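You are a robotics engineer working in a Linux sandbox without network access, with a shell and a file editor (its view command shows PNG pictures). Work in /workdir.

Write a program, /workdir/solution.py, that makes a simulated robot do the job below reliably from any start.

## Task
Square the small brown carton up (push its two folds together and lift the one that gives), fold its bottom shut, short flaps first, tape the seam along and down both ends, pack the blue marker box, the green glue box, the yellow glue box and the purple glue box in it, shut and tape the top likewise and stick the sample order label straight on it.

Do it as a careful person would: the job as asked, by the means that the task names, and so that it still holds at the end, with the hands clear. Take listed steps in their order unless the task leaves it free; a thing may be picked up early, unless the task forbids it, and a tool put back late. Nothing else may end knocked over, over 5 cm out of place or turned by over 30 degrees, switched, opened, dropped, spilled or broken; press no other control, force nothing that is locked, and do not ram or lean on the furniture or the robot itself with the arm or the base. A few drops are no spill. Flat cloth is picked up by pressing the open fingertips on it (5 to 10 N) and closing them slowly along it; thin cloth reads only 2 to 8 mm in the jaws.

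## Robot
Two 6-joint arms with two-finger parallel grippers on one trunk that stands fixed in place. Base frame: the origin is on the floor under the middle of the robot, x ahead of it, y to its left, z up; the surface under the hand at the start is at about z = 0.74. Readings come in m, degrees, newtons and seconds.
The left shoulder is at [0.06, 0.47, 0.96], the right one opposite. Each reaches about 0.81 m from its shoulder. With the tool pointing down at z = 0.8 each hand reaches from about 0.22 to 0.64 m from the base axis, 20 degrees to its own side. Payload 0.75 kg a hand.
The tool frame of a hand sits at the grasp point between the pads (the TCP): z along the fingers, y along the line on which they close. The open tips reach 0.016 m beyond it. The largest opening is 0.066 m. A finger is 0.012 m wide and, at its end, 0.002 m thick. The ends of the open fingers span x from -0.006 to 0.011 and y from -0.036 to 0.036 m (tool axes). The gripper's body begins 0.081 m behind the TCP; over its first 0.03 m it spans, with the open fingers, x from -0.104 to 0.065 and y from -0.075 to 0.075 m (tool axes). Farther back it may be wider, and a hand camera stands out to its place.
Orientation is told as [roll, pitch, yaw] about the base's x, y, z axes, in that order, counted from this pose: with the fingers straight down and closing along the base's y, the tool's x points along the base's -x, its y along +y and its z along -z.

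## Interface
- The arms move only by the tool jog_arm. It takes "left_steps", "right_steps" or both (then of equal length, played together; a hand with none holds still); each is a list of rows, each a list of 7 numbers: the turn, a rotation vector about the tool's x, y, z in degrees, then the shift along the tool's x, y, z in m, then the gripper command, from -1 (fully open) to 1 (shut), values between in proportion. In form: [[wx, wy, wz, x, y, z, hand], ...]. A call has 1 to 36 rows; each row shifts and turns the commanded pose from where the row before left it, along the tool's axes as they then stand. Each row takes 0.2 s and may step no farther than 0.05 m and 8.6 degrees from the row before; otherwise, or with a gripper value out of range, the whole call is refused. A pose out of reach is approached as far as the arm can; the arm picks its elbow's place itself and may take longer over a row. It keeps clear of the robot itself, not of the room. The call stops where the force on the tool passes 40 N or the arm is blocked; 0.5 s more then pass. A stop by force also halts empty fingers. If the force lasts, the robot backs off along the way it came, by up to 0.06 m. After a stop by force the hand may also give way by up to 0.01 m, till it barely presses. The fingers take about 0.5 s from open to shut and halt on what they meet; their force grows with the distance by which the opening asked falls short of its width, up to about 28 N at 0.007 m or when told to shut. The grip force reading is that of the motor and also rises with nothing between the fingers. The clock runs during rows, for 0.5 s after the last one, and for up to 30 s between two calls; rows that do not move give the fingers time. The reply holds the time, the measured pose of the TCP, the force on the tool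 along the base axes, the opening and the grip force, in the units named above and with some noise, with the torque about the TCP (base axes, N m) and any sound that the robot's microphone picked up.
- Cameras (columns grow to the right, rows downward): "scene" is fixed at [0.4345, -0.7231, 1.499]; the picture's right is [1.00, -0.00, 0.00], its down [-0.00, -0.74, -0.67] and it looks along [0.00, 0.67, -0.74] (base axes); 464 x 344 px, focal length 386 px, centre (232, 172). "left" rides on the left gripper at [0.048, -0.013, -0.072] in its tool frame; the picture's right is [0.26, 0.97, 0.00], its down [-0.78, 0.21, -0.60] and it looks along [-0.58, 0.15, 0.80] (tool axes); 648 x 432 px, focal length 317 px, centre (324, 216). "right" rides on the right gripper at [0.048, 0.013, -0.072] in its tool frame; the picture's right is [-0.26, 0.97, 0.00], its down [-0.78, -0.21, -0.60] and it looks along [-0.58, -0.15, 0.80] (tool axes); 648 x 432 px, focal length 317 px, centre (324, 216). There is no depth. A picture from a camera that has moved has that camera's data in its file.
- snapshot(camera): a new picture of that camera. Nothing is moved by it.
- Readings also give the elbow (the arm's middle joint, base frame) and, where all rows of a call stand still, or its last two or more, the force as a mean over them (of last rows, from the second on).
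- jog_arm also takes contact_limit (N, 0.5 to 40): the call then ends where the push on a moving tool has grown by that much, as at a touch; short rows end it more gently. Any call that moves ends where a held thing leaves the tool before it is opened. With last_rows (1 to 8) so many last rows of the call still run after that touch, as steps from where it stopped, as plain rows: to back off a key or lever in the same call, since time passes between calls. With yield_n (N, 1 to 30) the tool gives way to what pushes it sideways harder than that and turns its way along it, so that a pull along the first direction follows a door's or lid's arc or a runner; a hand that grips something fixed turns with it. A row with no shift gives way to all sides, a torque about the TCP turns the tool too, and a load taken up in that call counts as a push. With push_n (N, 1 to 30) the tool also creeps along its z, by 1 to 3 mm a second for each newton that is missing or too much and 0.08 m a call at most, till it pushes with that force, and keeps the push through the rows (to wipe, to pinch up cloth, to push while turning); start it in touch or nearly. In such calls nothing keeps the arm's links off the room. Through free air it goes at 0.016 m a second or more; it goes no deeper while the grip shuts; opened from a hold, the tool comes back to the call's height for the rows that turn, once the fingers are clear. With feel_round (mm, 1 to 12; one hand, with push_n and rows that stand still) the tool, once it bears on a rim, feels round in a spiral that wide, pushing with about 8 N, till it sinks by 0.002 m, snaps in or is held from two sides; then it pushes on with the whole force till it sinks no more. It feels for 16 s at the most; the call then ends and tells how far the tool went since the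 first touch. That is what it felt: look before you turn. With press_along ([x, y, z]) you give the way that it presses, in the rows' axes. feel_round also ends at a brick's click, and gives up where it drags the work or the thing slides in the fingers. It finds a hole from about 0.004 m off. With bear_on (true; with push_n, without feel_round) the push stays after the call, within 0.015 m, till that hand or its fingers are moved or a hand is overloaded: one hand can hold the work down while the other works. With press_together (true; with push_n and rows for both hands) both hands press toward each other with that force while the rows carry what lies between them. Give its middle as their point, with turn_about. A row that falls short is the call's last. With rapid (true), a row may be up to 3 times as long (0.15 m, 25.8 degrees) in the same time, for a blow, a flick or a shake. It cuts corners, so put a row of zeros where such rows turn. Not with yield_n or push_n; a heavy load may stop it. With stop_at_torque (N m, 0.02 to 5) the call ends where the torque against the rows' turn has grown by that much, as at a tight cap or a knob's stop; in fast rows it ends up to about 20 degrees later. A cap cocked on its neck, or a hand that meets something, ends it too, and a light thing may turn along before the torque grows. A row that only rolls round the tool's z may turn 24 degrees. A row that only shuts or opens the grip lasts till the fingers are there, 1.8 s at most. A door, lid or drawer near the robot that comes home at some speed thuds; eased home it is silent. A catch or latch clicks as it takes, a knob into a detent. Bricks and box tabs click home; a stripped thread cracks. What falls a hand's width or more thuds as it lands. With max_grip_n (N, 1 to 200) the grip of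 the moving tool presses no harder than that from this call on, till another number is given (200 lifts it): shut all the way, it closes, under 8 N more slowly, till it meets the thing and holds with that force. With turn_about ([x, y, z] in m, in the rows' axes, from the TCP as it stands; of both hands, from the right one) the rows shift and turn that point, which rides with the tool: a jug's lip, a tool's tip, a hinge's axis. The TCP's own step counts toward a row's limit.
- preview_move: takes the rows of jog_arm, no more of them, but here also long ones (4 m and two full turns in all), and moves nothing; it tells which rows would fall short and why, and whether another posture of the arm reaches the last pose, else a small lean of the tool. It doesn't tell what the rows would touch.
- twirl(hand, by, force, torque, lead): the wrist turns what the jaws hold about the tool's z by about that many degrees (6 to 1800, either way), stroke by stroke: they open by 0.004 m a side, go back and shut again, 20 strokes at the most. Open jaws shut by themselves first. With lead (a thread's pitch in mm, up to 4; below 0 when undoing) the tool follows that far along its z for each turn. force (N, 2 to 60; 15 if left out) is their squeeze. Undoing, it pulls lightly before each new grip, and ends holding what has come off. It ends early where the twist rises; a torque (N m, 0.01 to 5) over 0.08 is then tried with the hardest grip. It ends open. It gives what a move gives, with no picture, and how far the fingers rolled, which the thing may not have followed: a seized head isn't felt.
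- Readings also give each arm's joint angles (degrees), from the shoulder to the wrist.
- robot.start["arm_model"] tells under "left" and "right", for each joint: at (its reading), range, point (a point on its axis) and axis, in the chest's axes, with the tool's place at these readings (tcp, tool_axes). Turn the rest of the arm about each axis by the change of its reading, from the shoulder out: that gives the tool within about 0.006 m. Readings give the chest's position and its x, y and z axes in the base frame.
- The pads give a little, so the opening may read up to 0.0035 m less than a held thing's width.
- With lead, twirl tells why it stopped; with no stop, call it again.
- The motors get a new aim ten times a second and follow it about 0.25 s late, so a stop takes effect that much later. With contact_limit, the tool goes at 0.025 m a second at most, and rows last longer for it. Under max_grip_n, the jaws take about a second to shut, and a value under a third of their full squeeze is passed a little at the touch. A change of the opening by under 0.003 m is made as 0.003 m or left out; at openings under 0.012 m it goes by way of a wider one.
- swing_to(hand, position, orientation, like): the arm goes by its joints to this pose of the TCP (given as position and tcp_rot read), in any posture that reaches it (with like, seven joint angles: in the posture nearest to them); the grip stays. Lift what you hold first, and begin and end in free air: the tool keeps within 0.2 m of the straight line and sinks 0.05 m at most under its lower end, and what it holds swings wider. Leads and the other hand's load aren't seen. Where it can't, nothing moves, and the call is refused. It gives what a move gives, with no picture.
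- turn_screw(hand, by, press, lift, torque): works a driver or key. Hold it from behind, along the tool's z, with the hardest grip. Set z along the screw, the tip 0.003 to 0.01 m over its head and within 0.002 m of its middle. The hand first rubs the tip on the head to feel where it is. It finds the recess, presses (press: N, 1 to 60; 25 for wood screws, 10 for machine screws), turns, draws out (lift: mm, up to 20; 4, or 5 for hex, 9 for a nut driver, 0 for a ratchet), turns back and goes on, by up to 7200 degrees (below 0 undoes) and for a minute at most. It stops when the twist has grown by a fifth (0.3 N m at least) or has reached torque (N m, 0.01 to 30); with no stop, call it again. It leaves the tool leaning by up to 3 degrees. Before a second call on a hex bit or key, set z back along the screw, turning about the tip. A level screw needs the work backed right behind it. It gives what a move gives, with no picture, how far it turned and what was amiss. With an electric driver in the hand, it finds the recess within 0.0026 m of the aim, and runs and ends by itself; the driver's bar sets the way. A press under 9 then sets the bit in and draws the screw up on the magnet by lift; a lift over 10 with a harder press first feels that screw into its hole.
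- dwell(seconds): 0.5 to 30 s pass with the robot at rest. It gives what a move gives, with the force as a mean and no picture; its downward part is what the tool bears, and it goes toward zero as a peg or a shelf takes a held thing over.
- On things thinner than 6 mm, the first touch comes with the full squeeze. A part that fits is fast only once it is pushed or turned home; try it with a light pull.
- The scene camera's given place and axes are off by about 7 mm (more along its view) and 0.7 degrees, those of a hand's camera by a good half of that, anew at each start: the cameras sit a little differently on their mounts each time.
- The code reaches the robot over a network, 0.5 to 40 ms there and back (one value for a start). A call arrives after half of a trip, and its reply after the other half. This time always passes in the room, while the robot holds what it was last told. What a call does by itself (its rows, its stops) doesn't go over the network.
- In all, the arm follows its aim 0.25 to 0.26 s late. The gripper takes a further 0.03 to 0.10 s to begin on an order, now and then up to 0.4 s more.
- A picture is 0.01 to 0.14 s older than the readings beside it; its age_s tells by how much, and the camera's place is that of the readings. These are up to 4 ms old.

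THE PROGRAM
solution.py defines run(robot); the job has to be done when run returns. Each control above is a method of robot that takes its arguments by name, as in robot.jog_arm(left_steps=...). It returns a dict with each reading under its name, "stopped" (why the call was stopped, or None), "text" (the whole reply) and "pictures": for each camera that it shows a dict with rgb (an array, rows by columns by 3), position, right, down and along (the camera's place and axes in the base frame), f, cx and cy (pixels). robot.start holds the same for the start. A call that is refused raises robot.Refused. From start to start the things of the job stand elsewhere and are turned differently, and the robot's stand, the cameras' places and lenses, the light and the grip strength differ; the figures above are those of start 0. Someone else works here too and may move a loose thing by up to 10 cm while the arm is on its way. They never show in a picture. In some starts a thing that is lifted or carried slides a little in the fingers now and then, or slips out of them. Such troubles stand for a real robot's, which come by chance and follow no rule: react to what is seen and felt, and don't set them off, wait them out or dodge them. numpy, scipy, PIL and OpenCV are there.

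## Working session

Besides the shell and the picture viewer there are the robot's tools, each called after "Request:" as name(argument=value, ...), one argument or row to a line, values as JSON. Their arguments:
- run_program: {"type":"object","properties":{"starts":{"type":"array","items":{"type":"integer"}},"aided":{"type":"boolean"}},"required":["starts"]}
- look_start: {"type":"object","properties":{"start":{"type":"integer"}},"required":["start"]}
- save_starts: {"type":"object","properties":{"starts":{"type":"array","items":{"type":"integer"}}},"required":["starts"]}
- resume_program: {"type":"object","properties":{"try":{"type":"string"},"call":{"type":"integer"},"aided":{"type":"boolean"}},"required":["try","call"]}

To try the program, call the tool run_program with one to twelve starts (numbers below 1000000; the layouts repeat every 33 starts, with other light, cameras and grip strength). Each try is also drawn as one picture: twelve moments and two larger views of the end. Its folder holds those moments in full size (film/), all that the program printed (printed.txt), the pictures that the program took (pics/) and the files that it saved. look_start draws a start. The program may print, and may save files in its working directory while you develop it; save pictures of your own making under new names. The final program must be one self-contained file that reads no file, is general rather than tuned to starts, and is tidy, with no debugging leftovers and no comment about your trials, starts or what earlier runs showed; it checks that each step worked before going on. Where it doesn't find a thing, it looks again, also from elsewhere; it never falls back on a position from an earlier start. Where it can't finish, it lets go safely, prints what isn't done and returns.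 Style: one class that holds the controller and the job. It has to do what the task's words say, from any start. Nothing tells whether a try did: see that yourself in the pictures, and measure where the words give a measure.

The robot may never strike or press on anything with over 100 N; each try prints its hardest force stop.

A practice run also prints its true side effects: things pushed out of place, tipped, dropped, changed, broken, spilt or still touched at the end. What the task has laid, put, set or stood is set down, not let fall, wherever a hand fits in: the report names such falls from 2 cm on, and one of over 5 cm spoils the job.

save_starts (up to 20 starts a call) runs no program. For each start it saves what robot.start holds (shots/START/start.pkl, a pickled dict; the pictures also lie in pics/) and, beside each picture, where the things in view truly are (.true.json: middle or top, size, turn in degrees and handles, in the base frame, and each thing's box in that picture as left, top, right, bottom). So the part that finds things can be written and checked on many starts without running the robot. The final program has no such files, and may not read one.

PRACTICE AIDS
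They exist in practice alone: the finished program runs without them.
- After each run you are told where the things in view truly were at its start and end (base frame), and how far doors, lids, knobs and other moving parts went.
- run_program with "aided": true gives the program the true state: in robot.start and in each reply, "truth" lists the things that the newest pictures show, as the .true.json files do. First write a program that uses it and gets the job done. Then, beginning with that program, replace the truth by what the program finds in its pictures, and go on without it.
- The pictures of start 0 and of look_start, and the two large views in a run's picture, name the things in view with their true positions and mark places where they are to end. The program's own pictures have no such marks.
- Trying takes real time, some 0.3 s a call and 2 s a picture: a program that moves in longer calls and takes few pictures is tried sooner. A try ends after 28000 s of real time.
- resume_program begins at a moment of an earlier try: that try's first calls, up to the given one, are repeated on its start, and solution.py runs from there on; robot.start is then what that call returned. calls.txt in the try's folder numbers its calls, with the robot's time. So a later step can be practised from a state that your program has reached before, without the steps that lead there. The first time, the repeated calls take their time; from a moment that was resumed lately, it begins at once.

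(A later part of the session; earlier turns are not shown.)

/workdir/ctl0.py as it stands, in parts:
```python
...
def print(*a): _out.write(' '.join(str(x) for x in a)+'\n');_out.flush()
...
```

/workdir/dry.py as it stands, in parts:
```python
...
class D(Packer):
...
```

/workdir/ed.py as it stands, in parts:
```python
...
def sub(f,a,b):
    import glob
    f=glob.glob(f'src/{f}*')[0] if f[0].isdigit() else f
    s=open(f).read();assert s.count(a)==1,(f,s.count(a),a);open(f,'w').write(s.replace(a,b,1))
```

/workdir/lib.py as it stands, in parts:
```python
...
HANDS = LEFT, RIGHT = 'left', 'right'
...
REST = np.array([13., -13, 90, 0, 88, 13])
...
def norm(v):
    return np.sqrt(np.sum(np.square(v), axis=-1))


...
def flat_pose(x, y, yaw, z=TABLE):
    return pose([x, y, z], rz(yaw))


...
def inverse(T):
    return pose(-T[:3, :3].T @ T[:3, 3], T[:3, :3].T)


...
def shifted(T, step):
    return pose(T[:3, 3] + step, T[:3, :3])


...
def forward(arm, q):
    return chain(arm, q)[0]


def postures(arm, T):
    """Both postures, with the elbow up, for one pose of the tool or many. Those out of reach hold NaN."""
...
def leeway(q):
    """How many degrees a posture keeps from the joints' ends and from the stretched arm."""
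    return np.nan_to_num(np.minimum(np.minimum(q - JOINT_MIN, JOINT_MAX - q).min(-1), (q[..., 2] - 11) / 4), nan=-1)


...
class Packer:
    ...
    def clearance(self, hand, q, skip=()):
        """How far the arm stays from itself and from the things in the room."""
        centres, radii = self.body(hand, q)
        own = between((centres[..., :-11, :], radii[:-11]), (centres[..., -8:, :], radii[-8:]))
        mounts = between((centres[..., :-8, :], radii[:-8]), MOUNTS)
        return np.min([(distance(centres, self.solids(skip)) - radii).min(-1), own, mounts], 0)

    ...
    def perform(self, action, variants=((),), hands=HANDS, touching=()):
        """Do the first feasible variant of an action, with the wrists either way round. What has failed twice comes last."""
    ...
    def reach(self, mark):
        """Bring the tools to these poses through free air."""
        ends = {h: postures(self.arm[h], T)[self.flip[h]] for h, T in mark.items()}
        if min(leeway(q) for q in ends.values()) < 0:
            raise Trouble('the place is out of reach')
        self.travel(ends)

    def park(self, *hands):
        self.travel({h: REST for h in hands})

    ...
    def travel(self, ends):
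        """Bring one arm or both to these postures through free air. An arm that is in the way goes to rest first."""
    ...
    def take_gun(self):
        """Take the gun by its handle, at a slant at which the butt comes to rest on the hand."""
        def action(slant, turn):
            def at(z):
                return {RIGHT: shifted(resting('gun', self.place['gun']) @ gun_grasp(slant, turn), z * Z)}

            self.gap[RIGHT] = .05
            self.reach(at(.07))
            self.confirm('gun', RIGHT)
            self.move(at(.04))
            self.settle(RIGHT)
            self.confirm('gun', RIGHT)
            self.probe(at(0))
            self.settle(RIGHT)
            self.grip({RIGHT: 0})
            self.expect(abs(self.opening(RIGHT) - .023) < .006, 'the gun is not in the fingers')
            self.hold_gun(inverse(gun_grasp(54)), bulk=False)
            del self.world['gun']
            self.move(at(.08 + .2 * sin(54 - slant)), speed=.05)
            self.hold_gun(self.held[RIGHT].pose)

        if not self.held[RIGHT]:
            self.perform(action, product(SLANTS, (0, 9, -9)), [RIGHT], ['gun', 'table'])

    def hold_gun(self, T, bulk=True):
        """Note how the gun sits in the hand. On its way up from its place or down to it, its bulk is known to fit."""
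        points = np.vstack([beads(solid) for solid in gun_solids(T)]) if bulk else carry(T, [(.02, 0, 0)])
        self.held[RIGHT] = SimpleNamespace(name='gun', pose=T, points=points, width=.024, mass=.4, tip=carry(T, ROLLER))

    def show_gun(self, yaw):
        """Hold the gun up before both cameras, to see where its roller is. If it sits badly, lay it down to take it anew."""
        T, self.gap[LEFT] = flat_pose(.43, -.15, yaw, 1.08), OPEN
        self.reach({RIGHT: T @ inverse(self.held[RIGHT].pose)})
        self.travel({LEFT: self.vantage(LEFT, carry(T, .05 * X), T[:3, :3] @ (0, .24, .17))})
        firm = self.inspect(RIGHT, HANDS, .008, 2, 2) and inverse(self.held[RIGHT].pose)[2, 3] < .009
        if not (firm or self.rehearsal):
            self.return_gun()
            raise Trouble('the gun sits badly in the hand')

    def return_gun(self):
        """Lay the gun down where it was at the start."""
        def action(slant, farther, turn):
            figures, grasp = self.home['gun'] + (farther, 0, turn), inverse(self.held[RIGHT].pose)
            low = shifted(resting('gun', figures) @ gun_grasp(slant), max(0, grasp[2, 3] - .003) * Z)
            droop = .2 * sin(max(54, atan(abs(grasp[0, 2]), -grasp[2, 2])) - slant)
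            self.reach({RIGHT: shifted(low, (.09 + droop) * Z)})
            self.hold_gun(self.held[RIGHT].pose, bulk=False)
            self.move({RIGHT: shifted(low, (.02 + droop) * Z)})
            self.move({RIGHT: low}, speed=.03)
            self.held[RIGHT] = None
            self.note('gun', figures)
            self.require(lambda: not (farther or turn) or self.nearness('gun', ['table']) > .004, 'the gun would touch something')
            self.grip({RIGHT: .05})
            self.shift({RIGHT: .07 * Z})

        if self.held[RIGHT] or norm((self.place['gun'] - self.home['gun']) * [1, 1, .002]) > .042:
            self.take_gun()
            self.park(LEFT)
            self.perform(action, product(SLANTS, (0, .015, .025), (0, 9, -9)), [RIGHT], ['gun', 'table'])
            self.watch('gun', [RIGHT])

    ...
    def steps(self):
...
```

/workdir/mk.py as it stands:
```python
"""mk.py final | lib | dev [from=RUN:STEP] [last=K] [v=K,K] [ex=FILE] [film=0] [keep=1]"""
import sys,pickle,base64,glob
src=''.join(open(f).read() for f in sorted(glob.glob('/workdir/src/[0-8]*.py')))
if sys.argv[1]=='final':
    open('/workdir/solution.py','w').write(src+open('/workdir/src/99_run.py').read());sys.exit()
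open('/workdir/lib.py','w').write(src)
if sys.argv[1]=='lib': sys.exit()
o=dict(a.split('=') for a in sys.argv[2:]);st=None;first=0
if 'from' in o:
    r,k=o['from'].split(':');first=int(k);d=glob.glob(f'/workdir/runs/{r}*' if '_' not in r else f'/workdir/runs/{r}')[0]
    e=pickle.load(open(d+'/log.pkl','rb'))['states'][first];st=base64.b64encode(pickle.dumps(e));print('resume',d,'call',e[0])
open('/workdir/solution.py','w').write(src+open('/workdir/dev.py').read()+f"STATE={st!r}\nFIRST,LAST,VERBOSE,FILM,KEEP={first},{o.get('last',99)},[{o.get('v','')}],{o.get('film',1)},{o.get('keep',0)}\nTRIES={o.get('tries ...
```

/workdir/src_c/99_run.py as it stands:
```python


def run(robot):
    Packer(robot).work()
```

```bash
cd /workdir; cat src/05_math.py | sed -n 1,166p; cat dry.py; cat ed.py
```

```text
# What is raised where a step does not work.
Trouble = RuntimeError


# ---- Geometry


def sin(a):
    return np.sin(np.radians(a))


def cos(a):
    return np.cos(np.radians(a))


def atan(y, x):
    return np.degrees(np.arctan2(y, x))


def wrap(a, period=360.):
    return (a + period / 2) % period - period / 2


def norm(v):
    return np.sqrt(np.sum(np.square(v), axis=-1))


def unit(v):
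    return np.asarray(v, float) / (norm(v)[..., None] + 1e-12)


def spin(axis, a):
    R, i, j = np.zeros(np.shape(a) + (3, 3)), (axis + 1) % 3, (axis + 2) % 3
    R[..., axis, axis], R[..., i, i], R[..., j, i] = 1, cos(a), sin(a)
    R[..., j, j], R[..., i, j] = R[..., i, i], -R[..., j, i]
    return R


rx, ry, rz = (partial(spin, axis) for axis in range(3))


def rot(vector):
    return cv2.Rodrigues(np.radians(vector))[0]


def rotvec(R):
    return np.degrees(cv2.Rodrigues(R)[0].ravel())


def frame(z, x):
    """The axes whose z is given and whose x is as near as can be to the given one."""
    z = unit(z)
    x = unit(np.asarray(x, float) - z * np.dot(x, z))
    return np.column_stack([x, np.cross(z, x), z])


def pose(p=(0, 0, 0), R=np.eye(3)):
    T = np.zeros(R.shape[:-2] + (4, 4))
    T[..., :3, :3], T[..., :3, 3], T[..., 3, 3] = R, p, 1
    return T


def screw(figures):
    """A pose from a shift and a rotation vector."""
    return pose(figures[:3], rot(figures[3:]))


def flat_pose(x, y, yaw, z=TABLE):
    return pose([x, y, z], rz(yaw))


def heading(T):
    return atan(T[1, 0], T[0, 0])


def inverse(T):
    return pose(-T[:3, :3].T @ T[:3, 3], T[:3, :3].T)


def carry(T, points):
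    points = np.asarray(points, float)
    return points @ T[..., :3, :3].swapaxes(-1, -2) + (T[..., None, :3, 3] if points.ndim > 1 else T[..., :3, 3])


def shifted(T, step):
    return pose(T[:3, 3] + step, T[:3, :3])


def turned(T, vector, about):
    R = rot(vector)
    return pose(about - R @ about, R) @ T


def blend(A, B, t):
    return pose(A[:3, 3] + t * (B[:3, 3] - A[:3, 3]), A[:3, :3] @ rot(t * rotvec(A[:3, :3].T @ B[:3, :3])))


def apart(A, B):
    return norm(A[:3, 3] - B[:3, 3]), norm(rotvec(A[:3, :3].T @ B[:3, :3]))


def pointing(way, tilt):
    """The tool's axes when it points down, tilted toward a level direction, with the camera underneath."""
    return frame(way * sin(tilt) - Z * cos(tilt), -way * cos(tilt) - Z * sin(tilt))


def tips(p, R):
    """The tool's pose with the ends of its fingers at a point."""
    return pose(p - R[:, 2] * TIP, R)


def corner(p, R):
    """The tool's pose with the front corners of its fingers at a point."""
    return tips(p + R[:, 0] * .006, R)


# ---- The arms


def arm_model(hand, errors=np.zeros(18)):
    """An arm with errors in the zeros of its joints, in the mount of its shoulder and in that of its camera."""
    return SimpleNamespace(sign=JOINT_SIGN[hand], zero=errors[:6], lens=screw(errors[12:]),
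                           base=shifted(screw(errors[6:12]), SHOULDER[hand]))


def chain(arm, q):
    """The tool's pose, the joints' axes and a point on each of them, for one posture or many."""
    q = np.moveaxis((q + arm.zero) * arm.sign, -1, 0)
    waist = arm.base[:3, :3] @ rz(q[0])
    upper, fore = waist @ ry(q[1]), waist @ ry(q[1] + q[2])
    rolled = fore @ rz(q[3])
    tool = rolled @ ry(q[4]) @ rz(q[5])
    elbow = arm.base[:3, 3] + upper @ UPPER_ARM
    shoulder, wrist = np.broadcast_to(arm.base[:3, 3], elbow.shape), elbow + fore[..., 2] * FOREARM
    axes = np.stack([waist[..., 2], waist[..., 1], waist[..., 1], fore[..., 2], rolled[..., 1], tool[..., 2]], -2)
    return (pose(wrist + tool[..., 2] * HAND_LENGTH, tool), axes * arm.sign[:, None],
            np.stack([shoulder] * 2 + [elbow] + [wrist] * 3, -2))


def forward(arm, q):
    return chain(arm, q)[0]


def postures(arm, T):
    """Both postures, with the elbow up, for one pose of the tool or many. Those out of reach hold NaN."""
    T = inverse(arm.base) @ T
    x, y, z = np.moveaxis(T[..., :3, 3] - T[..., :3, 2] * HAND_LENGTH, -1, 0)
    upper, offset = norm(UPPER_ARM), atan(UPPER_ARM[0], UPPER_ARM[2])
    c = (x * x + y * y + z * z - upper ** 2 - FOREARM ** 2) / (2 * upper * FOREARM)
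    bend = np.degrees(np.arccos(np.where(np.abs(c) < 1, c, np.nan)))
    q1, q3 = atan(y, x), bend + offset
    q2 = atan(np.hypot(x, y), z) - atan(FOREARM * sin(bend), upper + FOREARM * c) - offset
    M = (rz(q1) @ ry(q2 + q3)).swapaxes(-1, -2) @ T[..., :3, :3]
    q = np.stack([q1, q2, q3, atan(M[..., 1, 2], M[..., 0, 2]), atan(norm(M[..., :2, 2]), M[..., 2, 2]),
                  atan(M[..., 2, 1], -M[..., 2, 0])], -1)
    return wrap(np.array([q, q * [1, 1, 1, 1, -1, 1] + [0, 0, 0, 180, 0, 180]]) * arm.sign - arm.zero)


def leeway(q):
    """How many degrees a posture keeps from the joints' ends and from the stretched arm."""
    return np.nan_to_num(np.minimum(np.minimum(q - JOINT_MIN, JOINT_MAX - q).min(-1), (q[..., 2] - 11) / 4), nan=-1)


def nearest_posture(arm, T, q):
    return min((p for p in postures(arm, T) if leeway(p) > 0), key=lambda p: np.abs(p - q).sum(), default=None)
"""kinematic dry run of the whole job on layouts; everything goes as foreseen"""
import lib,sys,json,glob,pickle,time,traceback,os
from lib import *
np.set_printoptions(precision=3,suppress=True,linewidth=220)
def layout(s):
    T={}
    for f in glob.glob(f'shots/{s}/pics/*.true.json'):
        for t in json.load(open(f))['things']: T[t['name']]=t
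    for f in glob.glob(f'runs/065_start{s}/views.pkl'): T.update(pickle.load(open(f,'rb'))[1])
    if os.path.exists('layouts.pkl'): T.update(pickle.load(open('layouts.pkl','rb')).get(s,{}).get('T',{}))
    return T
from t_v import truth
class D(Packer):
    def __init__(c,s):
        Packer.__init__(c,SimpleNamespace(start={h+k:v for h in HANDS for k,v in(('_tcp_rot',[0,0,0]),('_position',[0,0,0]),('_joint angles',[0]*7),('_finger_gap',.005))}))
        c.goal={h:REST for h in HANDS};T=layout(s);c.why={};c.adrift={h:False for h in HANDS};c.moved=[]
        c.mount={h:pose([.048,-.013*SIDE[h],-.072],frame([-.58,.15*SIDE[h],.8],[.26*SIDE[h],.97,0])) for h in HANDS}
        for n in('carton','gun','label',*BOXES):
            try: f=truth(T,n)
            except (IndexError,KeyError):
                if n!='gun': raise Trouble('no '+n)
                f=np.array([.45,-.58,0])
            if n in('label','gun'): f[2]=wrap(f[2],180)
            c.note(n,np.r_[f,2,0,0,0,0] if n=='carton' else f)
        P=np.vstack([np.vstack(c.world[n]) for n in c.world if n in c.place and n!='gun'])
        dy=np.clip(c.place['carton'][1]+.085,-.1,.12)
        c.home=dict(c.place);c.table=block([P[:,0].min()-.03,-.7,0],[.8,max(P[:,1].max()+.01,.47),1]);c.world['leaflet']=[cuboid(flat_pose(max(.62,c.place['carton'][0]+.25),0,0)@pose(R=ry(35)),(.03,.5,.34),(.01,0,.17))]
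        L=pickle.load(open('layouts.pkl','rb')).get(s) if os.path.exists('layouts.pkl') else None
        if os.path.exists(f'/tmp/sv{s}.pkl'): L=pickle.load(open(f'/tmp/sv{s}.pkl','rb'))
        if L: c.table=L['table'];c.world['leaflet']=L['world']['leaflet']
    def survey(c): pass
    def call(c,*a,**k): pass
    def expect(c,good,t):
        if 'no room' in t and not good: raise Trouble(t)
    def joints(c,h): return c.goal[h]
    def tool(c,h): return c.target(h)
    def confirm(c,*a): pass
    def inspect(c,*a,**k): return True
    def find_label(c): c.park(RIGHT);return np.zeros(3)
    def look_inside(c,n):
        if not c.rehearsal: c.gap[LEFT]=OPEN;c.travel({LEFT:c.vantage(LEFT,c.rim()[:3,3],np.array([-.02,.03,.33]))})
        c.seen=getattr(c,'seen',0)+(not c.rehearsal)
        return .03 if c.seen>4 and n=='purple' else PACKING[n][0][0],.03 if c.seen>1 and not c.rehearsal else .0135
    def route(c,h,end,k):
        d=c.clearance(h,end)
        if d<.012: c.moved.append(f'T{c.title[:14]}{h[0]}{d*1e3:.0f}')
        return Packer.route(c,h,end,k)
    def picture(c,h): pass
    def align_scene(c): pass
    def feel_table(c): pass
    def recognise(c,*a): return True
    def slide(c,g):
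        if not c.rehearsal: c.moved.append('slide'+c.title[:9]+str(np.round(g,3)))
        Packer.slide(c,g)
    def put_aside(c,n):
        if c.rehearsal: return Packer.put_aside(c,n)
        WHY.clear();c.moved.append('?'+n[0]+str(np.round(c.place[n],2)));Packer.put_aside(c,n);c.moved.pop();c.moved.append(n[0])
    def pick(c,n,*g):
        if not c.rehearsal and (len(g)>3 and (g[0]%180 or g[2] or g[3] or not 0<g[1]<30)): c.moved.insert(0,n[0]+str(g).replace(' ',''))
        Packer.pick(c,n,*g)
    def tow(c,n,*g):
        if not c.rehearsal: c.moved.insert(0,'TOW'+n[0]+str(np.round(g,2)))
        Packer.tow(c,n,*g)
    def probe(c,m): c.move(m,speed=.08)
    def play(c,paths,hold=1,gaps=None,pushes=None,**o):
        if c.rehearsal: return c.imagine(paths,gaps or {})
        c.gap.update(gaps or {})
        for h in paths: c.goal[h]=paths[h][-1]
    def joints(c,h): return getattr(c,'goal',{h:REST})[h]
    def imagine(c,paths,gaps):
        try: Packer.imagine(c,paths,gaps)
        except Trouble as e:
            x=''
            for h in paths:
                q=np.array(paths[h])
                if h in str(e) and 'limits' in str(e): x='torque' if c.strength(h,q).min()<0 else str(np.round(q[np.minimum(leeway(q)-2.5,np.abs(q[:,4])-10).argmin()]))
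                if h in str(e) and 'touch' in str(e):
                    ce,r=c.body(h,q);x=str({n:(float(round(d.min(),3)),int(d.min(0).argmin())-len(r)) for n in c.world if n not in c.touching for d in [distance(ce,c.world[n])-r] if d.min()<.001})
            raise Trouble(str(e)+' '+x)
    def feasible(c,action,*v):
        def a(*v):
            try: action(*v)
            except Trouble as e:
                tb=[f for f in traceback.extract_tb(e.__traceback__) if f.filename.endswith('lib.py') and f.name not in('move','reach','travel','play','imagine','shift','perform','park','grip','press','insist','require')]
                if 'cannot get at' not in str(e): WHY.append((tb[-1].lineno if tb else 0,str(e),v,dict(c.flip)))
                raise
        return Packer.feasible(c,a,*v)
WHY=[]
SRC=open('lib.py').read().split('\n')
def go(s,verbose=6,start=None,stop=None):
    t0=time.time()
    try: c=D(s)
    except Trouble as e: return f'{s} {e}'
    o=f'{s:2d} '
    for title,step in c.steps().items():
        WHY.clear();c.title=title
        try: step()
        except Trouble as e:
            o+=f'{c.moved} FAIL {title}: {e}';seen=set()
            for l,w,v,fl in sorted(WHY,key=lambda w:-w[0]):
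                if (l,w[:22]) not in seen and len(seen)<verbose: seen.add((l,w[:22]));o+=f'\n      {SRC[l-1].strip()[:70]} | {w} {list(fl.values())}'
            return o
        if title in('make room','fold the short bottom flaps','fold the short top flaps'): o+='%.2f,%.2f,%.0f '%tuple(c.place['carton'][:3])
    return o+' '.join(c.moved)+' ok %.0fs'%(time.time()-t0)
if __name__=='__main__':
    from multiprocessing import Pool
    S=[int(a) for a in sys.argv[1:]] or range(33)
    with Pool(2) as p:
        ok=[]
        for o in p.imap(partial(go,verbose=6 if len(S)<4 else 2),S):
            if ' ok ' in o and len(S)>8 and 'slide' not in o and '(' not in o and 'TOW' not in o: ok.append(o[:2]+'/'+o.split()[-1])
            else: print(o,flush=True)
        print('ok',*ok)
import os
os.chdir('/workdir')
def sub(f,a,b):
    import glob
    f=glob.glob(f'src/{f}*')[0] if f[0].isdigit() else f
    s=open(f).read();assert s.count(a)==1,(f,s.count(a),a);open(f,'w').write(s.replace(a,b,1))
```

```bash
cd /workdir; python3 - <<'E'
from ed import *
sub('60','''            self.hold_gun(self.held[RIGHT].pose)

        if not self.held[RIGHT]:''','''            self.hold_gun(self.held[RIGHT].pose)
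            self.held[RIGHT].rest = self.gun_rest(self.goal[RIGHT])

        if not self.held[RIGHT]:''')
sub('60','''    def show_gun(self, yaw):''','''    def gun_rest(self, q):
        """A posture that has the gun well within the table's edges, and from which it stays level on its way to the given one."""
        arm, T = self.arm[RIGHT], self.held[RIGHT].pose
        rests = postures(arm, flat_pose(.45, -.28, np.arange(-30., 91, 10), 1.04) @ inverse(T)).reshape(-1, 6)
        rests = rests[(leeway(rests) > 8) & (rests[:, 4] * np.sign(q[4]) > 18) & (self.clearance(RIGHT, rests) > .03)]
        return max(rests, key=lambda rest: (forward(arm, np.linspace(rest, q, 9)) @ T)[:, 2, 2].min(), default=REST)

    def show_gun(self, yaw):''')
sub('60','''            self.reach({RIGHT: shifted(low, (.09 + droop) * Z)})
''','''            high = shifted(low, (.09 + droop) * Z)
            self.travel({RIGHT: self.gun_rest(postures(self.arm[RIGHT], high)[self.flip[RIGHT]])})
            self.reach({RIGHT: high})
''')
sub('60','''        self.take_gun()
        self.perform(self.show_gun''','''        self.take_gun()
        self.park(RIGHT)
        self.perform(self.show_gun''')
sub('20','''        self.travel({h: REST for h in hands})''','''        self.travel({h: getattr(self.held[h], 'rest', REST) for h in hands})''')
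E
python3 mk.py lib; cat > t_gs5.py <<'E'
import dry,sys
from dry import *
np.set_printoptions(precision=0,suppress=True,linewidth=220)
class E(D):
    def sweep(c,ends):
        if getattr(c.held[RIGHT],'name','')=='gun' and RIGHT in ends:
            T=forward(c.arm[RIGHT],np.linspace(c.goal[RIGHT],ends[RIGHT],25))@c.held[RIGHT].pose
            k=T[:,2,2].argmin()
            if 'top' in c.title or 'back' in c.title: c.o+=f'\n    {ends[RIGHT]} minzz {T[k,2,2]*100:.0f} at {T[k,:3,3]*1e3} minq5 {min(c.goal[RIGHT][4],ends[RIGHT][4]):.0f}'
        D.sweep(c,ends)
    def watch(c,name,hands=HANDS):
        D.watch(c,name,hands)
def go2(s):
    c=E(s);c.o=str(s)
    for title,step in c.steps().items():
        c.title=title
        try: step()
        except Trouble as e: return c.o+f' FAIL {title} {e}'
    return c.o
if __name__=='__main__':
    from multiprocessing import Pool
    with Pool(2) as p:
        for o in p.imap(go2,[int(a) for a in sys.argv[1:]]): print(o,flush=True)
E
time OMP_NUM_THREADS=1 python3 t_gs5.py 22 7 10 18 13 19; nproc
```

```text
22
    [ 56.   1. 110. -57.  75. -76.] minzz 85 at [ 392. -401.  927.] minq5 47
    [  53.  -12.  116.  -47.   37. -118.] minzz 100 at [ 451. -214. 1044.] minq5 37
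    [ 37.  10.  86. -11.  41. -80.] minzz 49 at [ 565. -175. 1047.] minq5 37
    [ 33.  25.  68.  16.  52. -47.] minzz -0 at [ 560. -118.  979.] minq5 41
    [ 56.   1. 110. -57.  75. -76.] minzz -0 at [ 150. -113. 1120.] minq5 75
    [ 54.  -6. 118. -59.  65. -81.] minzz 100 at [ 451. -280. 1040.] minq5 65
    [  13.  -21.  127.   -3.   60. -166.] minzz 77 at [ 383. -396.  952.] minq5 60
7
    [ 56.   1. 110. -57.  75. -76.] minzz 85 at [ 392. -401.  927.] minq5 47
    [  53.  -12.  116.  -47.   37. -118.] minzz 100 at [ 451. -214. 1044.] minq5 37
    [ 39.  -4.  97. -31.  40. -95.] minzz 80 at [ 536. -213. 1134.] minq5 37
    [ 33.  25.  68.  16.  52. -47.] minzz -0 at [ 560. -118.  979.] minq5 40
    [ 56.   1. 110. -57.  75. -76.] minzz -0 at [ 150. -113. 1120.] minq5 75
    [ 54.  -6. 118. -59.  65. -81.] minzz 100 at [ 451. -280. 1040.] minq5 65
    [  13.  -21.  127.   -3.   60. -166.] minzz 77 at [ 383. -396.  952.] minq5 60
10
    [  9. -19. 130.  54.  31. 110.] minzz 100 at [ 486. -582.  859.] minq5 26
    [ 28. -21. 121.  18.  44.  15.] minzz 10 at [ 348. -254.  994.] minq5 31
    [  53.  -12.  116.  -47.   37. -118.] minzz -1 at [ 369. -271.  988.] minq5 37
    [ 38.   4.  90. -13.  46. -98.] minzz 70 at [ 538. -188. 1069.] minq5 37
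    [ 33.  25.  68.  16.  52. -47.] minzz -0 at [ 560. -118.  979.] minq5 46
    [ 57. -17. 112.   4.  55.  70.] minzz -0 at [ 150. -113. 1120.] minq5 55
    [ 26. -15. 124.  32.  38.  95.] minzz 42 at [ 222. -141. 1015.] minq5 38
    [  9. -19. 130.  54.  31. 110.] minzz 88 at [ 363. -191.  994.] minq5 31
    [-29.   6. 142. 124.  25.  35.] minzz 100 at [ 486. -582.  869.] minq5 25
18
    [ 18. -22. 133.  32.  19. 142.] minzz 100 at [ 539. -383.  973.] minq5 16
    [ 28. -23. 124.  14.  19.  57.] minzz 7 at [ 420. -231. 1063.] minq5 19
    [  53.  -12.  116.  -47.   37. -118.] minzz -32 at [ 418. -243. 1033.] minq5 19
    [ 37.  10.  86. -11.  41. -80.] minzz 49 at [ 565. -175. 1047.] minq5 37
    [ 33.  25.  68.  16.  52. -47.] minzz -0 at [ 560. -118.  979.] minq5 41
    [ 75. -15. 109. -18.  59.  68.] minzz -3 at [ 168. -121. 1080.] minq5 59
    [ 38. -20. 128.  15.  30. 115.] minzz 14 at [ 198. -131. 1018.] minq5 30
    [ 18. -22. 133.  32.  19. 142.] minzz 83 at [ 332. -166.  997.] minq5 19
    [-19.  13. 130. 155.  14.  20.] minzz 100 at [ 540. -387.  978.] minq5 14
13
    [  9. -19. 130.  54.  31. 110.] minzz 99 at [ 492. -331.  970.] minq5 24
    [ 22. -21. 122.  28.  26.  36.] minzz 10 at [ 419. -246. 1045.] minq5 26
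    [  53.  -12.  116.  -47.   37. -118.] minzz -23 at [ 418. -258. 1016.] minq5 26
    [ 37.  10.  86. -11.  41. -80.] minzz 49 at [ 565. -175. 1047.] minq5 37
    [ 33.  25.  68.  16.  52. -47.] minzz -0 at [ 560. -118.  979.] minq5 41
    [ 43. -15. 113.  -4.  42.  74.] minzz -3 at [ 207. -125. 1066.] minq5 42
    [  9. -19. 130.  54.  31. 110.] minzz 25 at [ 352. -179. 1019.] minq5 31
    [ -7.   4. 145. 143.  22.  24.] minzz 100 at [ 489. -327.  982.] minq5 22
19
    [  37.  -22.  132.  -51.   28. -116.] minzz 100 at [ 561. -345.  996.] minq5 13
    [  53.  -12.  116.  -47.   37. -118.] minzz 100 at [ 446. -216. 1061.] minq5 28
    [ 35.  10.  88. -10.  39. -71.] minzz 38 at [ 565. -187. 1034.] minq5 37
    [ 33.  25.  68.  16.  52. -47.] minzz -0 at [ 560. -118.  979.] minq5 39
    [  37.  -22.  132.  -51.   28. -116.] minzz -0 at [ 150. -113. 1120.] minq5 28
    [   6.   20.  118. -129.   11.  -43.] minzz 100 at [ 559. -344.  999.] minq5 11
2
real	2m27.454s
user	3m45.174s
sys	0m1.087s
```

```bash
cd /workdir; python3 - <<'E'
from ed import *
sub('60','''        return max(rests, key=lambda rest: (forward(arm, np.linspace(rest, q, 9)) @ T)[:, 2, 2].min(), default=REST)''',
'''        return max(rests, key=lambda p: (forward(arm, np.linspace(p, q, 9)) @ T)[:, 2, 2].min() - norm(p - q) / 1000, default=REST)''')
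E
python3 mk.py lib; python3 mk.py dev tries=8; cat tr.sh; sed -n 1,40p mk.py
```

```text
#!/bin/bash
for d in runs/$1_*; do echo "--- $d $(tail -2 $d/out.txt | tr '\n' ' ' | cut -c1-100)"; grep -E "Trying|SHORT|Not done|Error|tight|thud" $d/out.txt | cut -c1-130; done
"""mk.py final | lib | dev [from=RUN:STEP] [last=K] [v=K,K] [ex=FILE] [film=0] [keep=1]"""
import sys,pickle,base64,glob
src=''.join(open(f).read() for f in sorted(glob.glob('/workdir/src/[0-8]*.py')))
if sys.argv[1]=='final':
    open('/workdir/solution.py','w').write(src+open('/workdir/src/99_run.py').read());sys.exit()
open('/workdir/lib.py','w').write(src)
if sys.argv[1]=='lib': sys.exit()
o=dict(a.split('=') for a in sys.argv[2:]);st=None;first=0
if 'from' in o:
    r,k=o['from'].split(':');first=int(k);d=glob.glob(f'/workdir/runs/{r}*' if '_' not in r else f'/workdir/runs/{r}')[0]
    e=pickle.load(open(d+'/log.pkl','rb'))['states'][first];st=base64.b64encode(pickle.dumps(e));print('resume',d,'call',e[0])
open('/workdir/solution.py','w').write(src+open('/workdir/dev.py').read()+f"STATE={st!r}\nFIRST,LAST,VERBOSE,FILM,KEEP={first},{o.get('last',99)},[{o.get('v','')}],{o.get('film',1)},{o.get('keep',0)}\nTRIES={o.get('tries',3)};LENIENT={o.get('lenient',0)}\n"+(open(o['ex']).read() if 'ex' in o else ''))
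```

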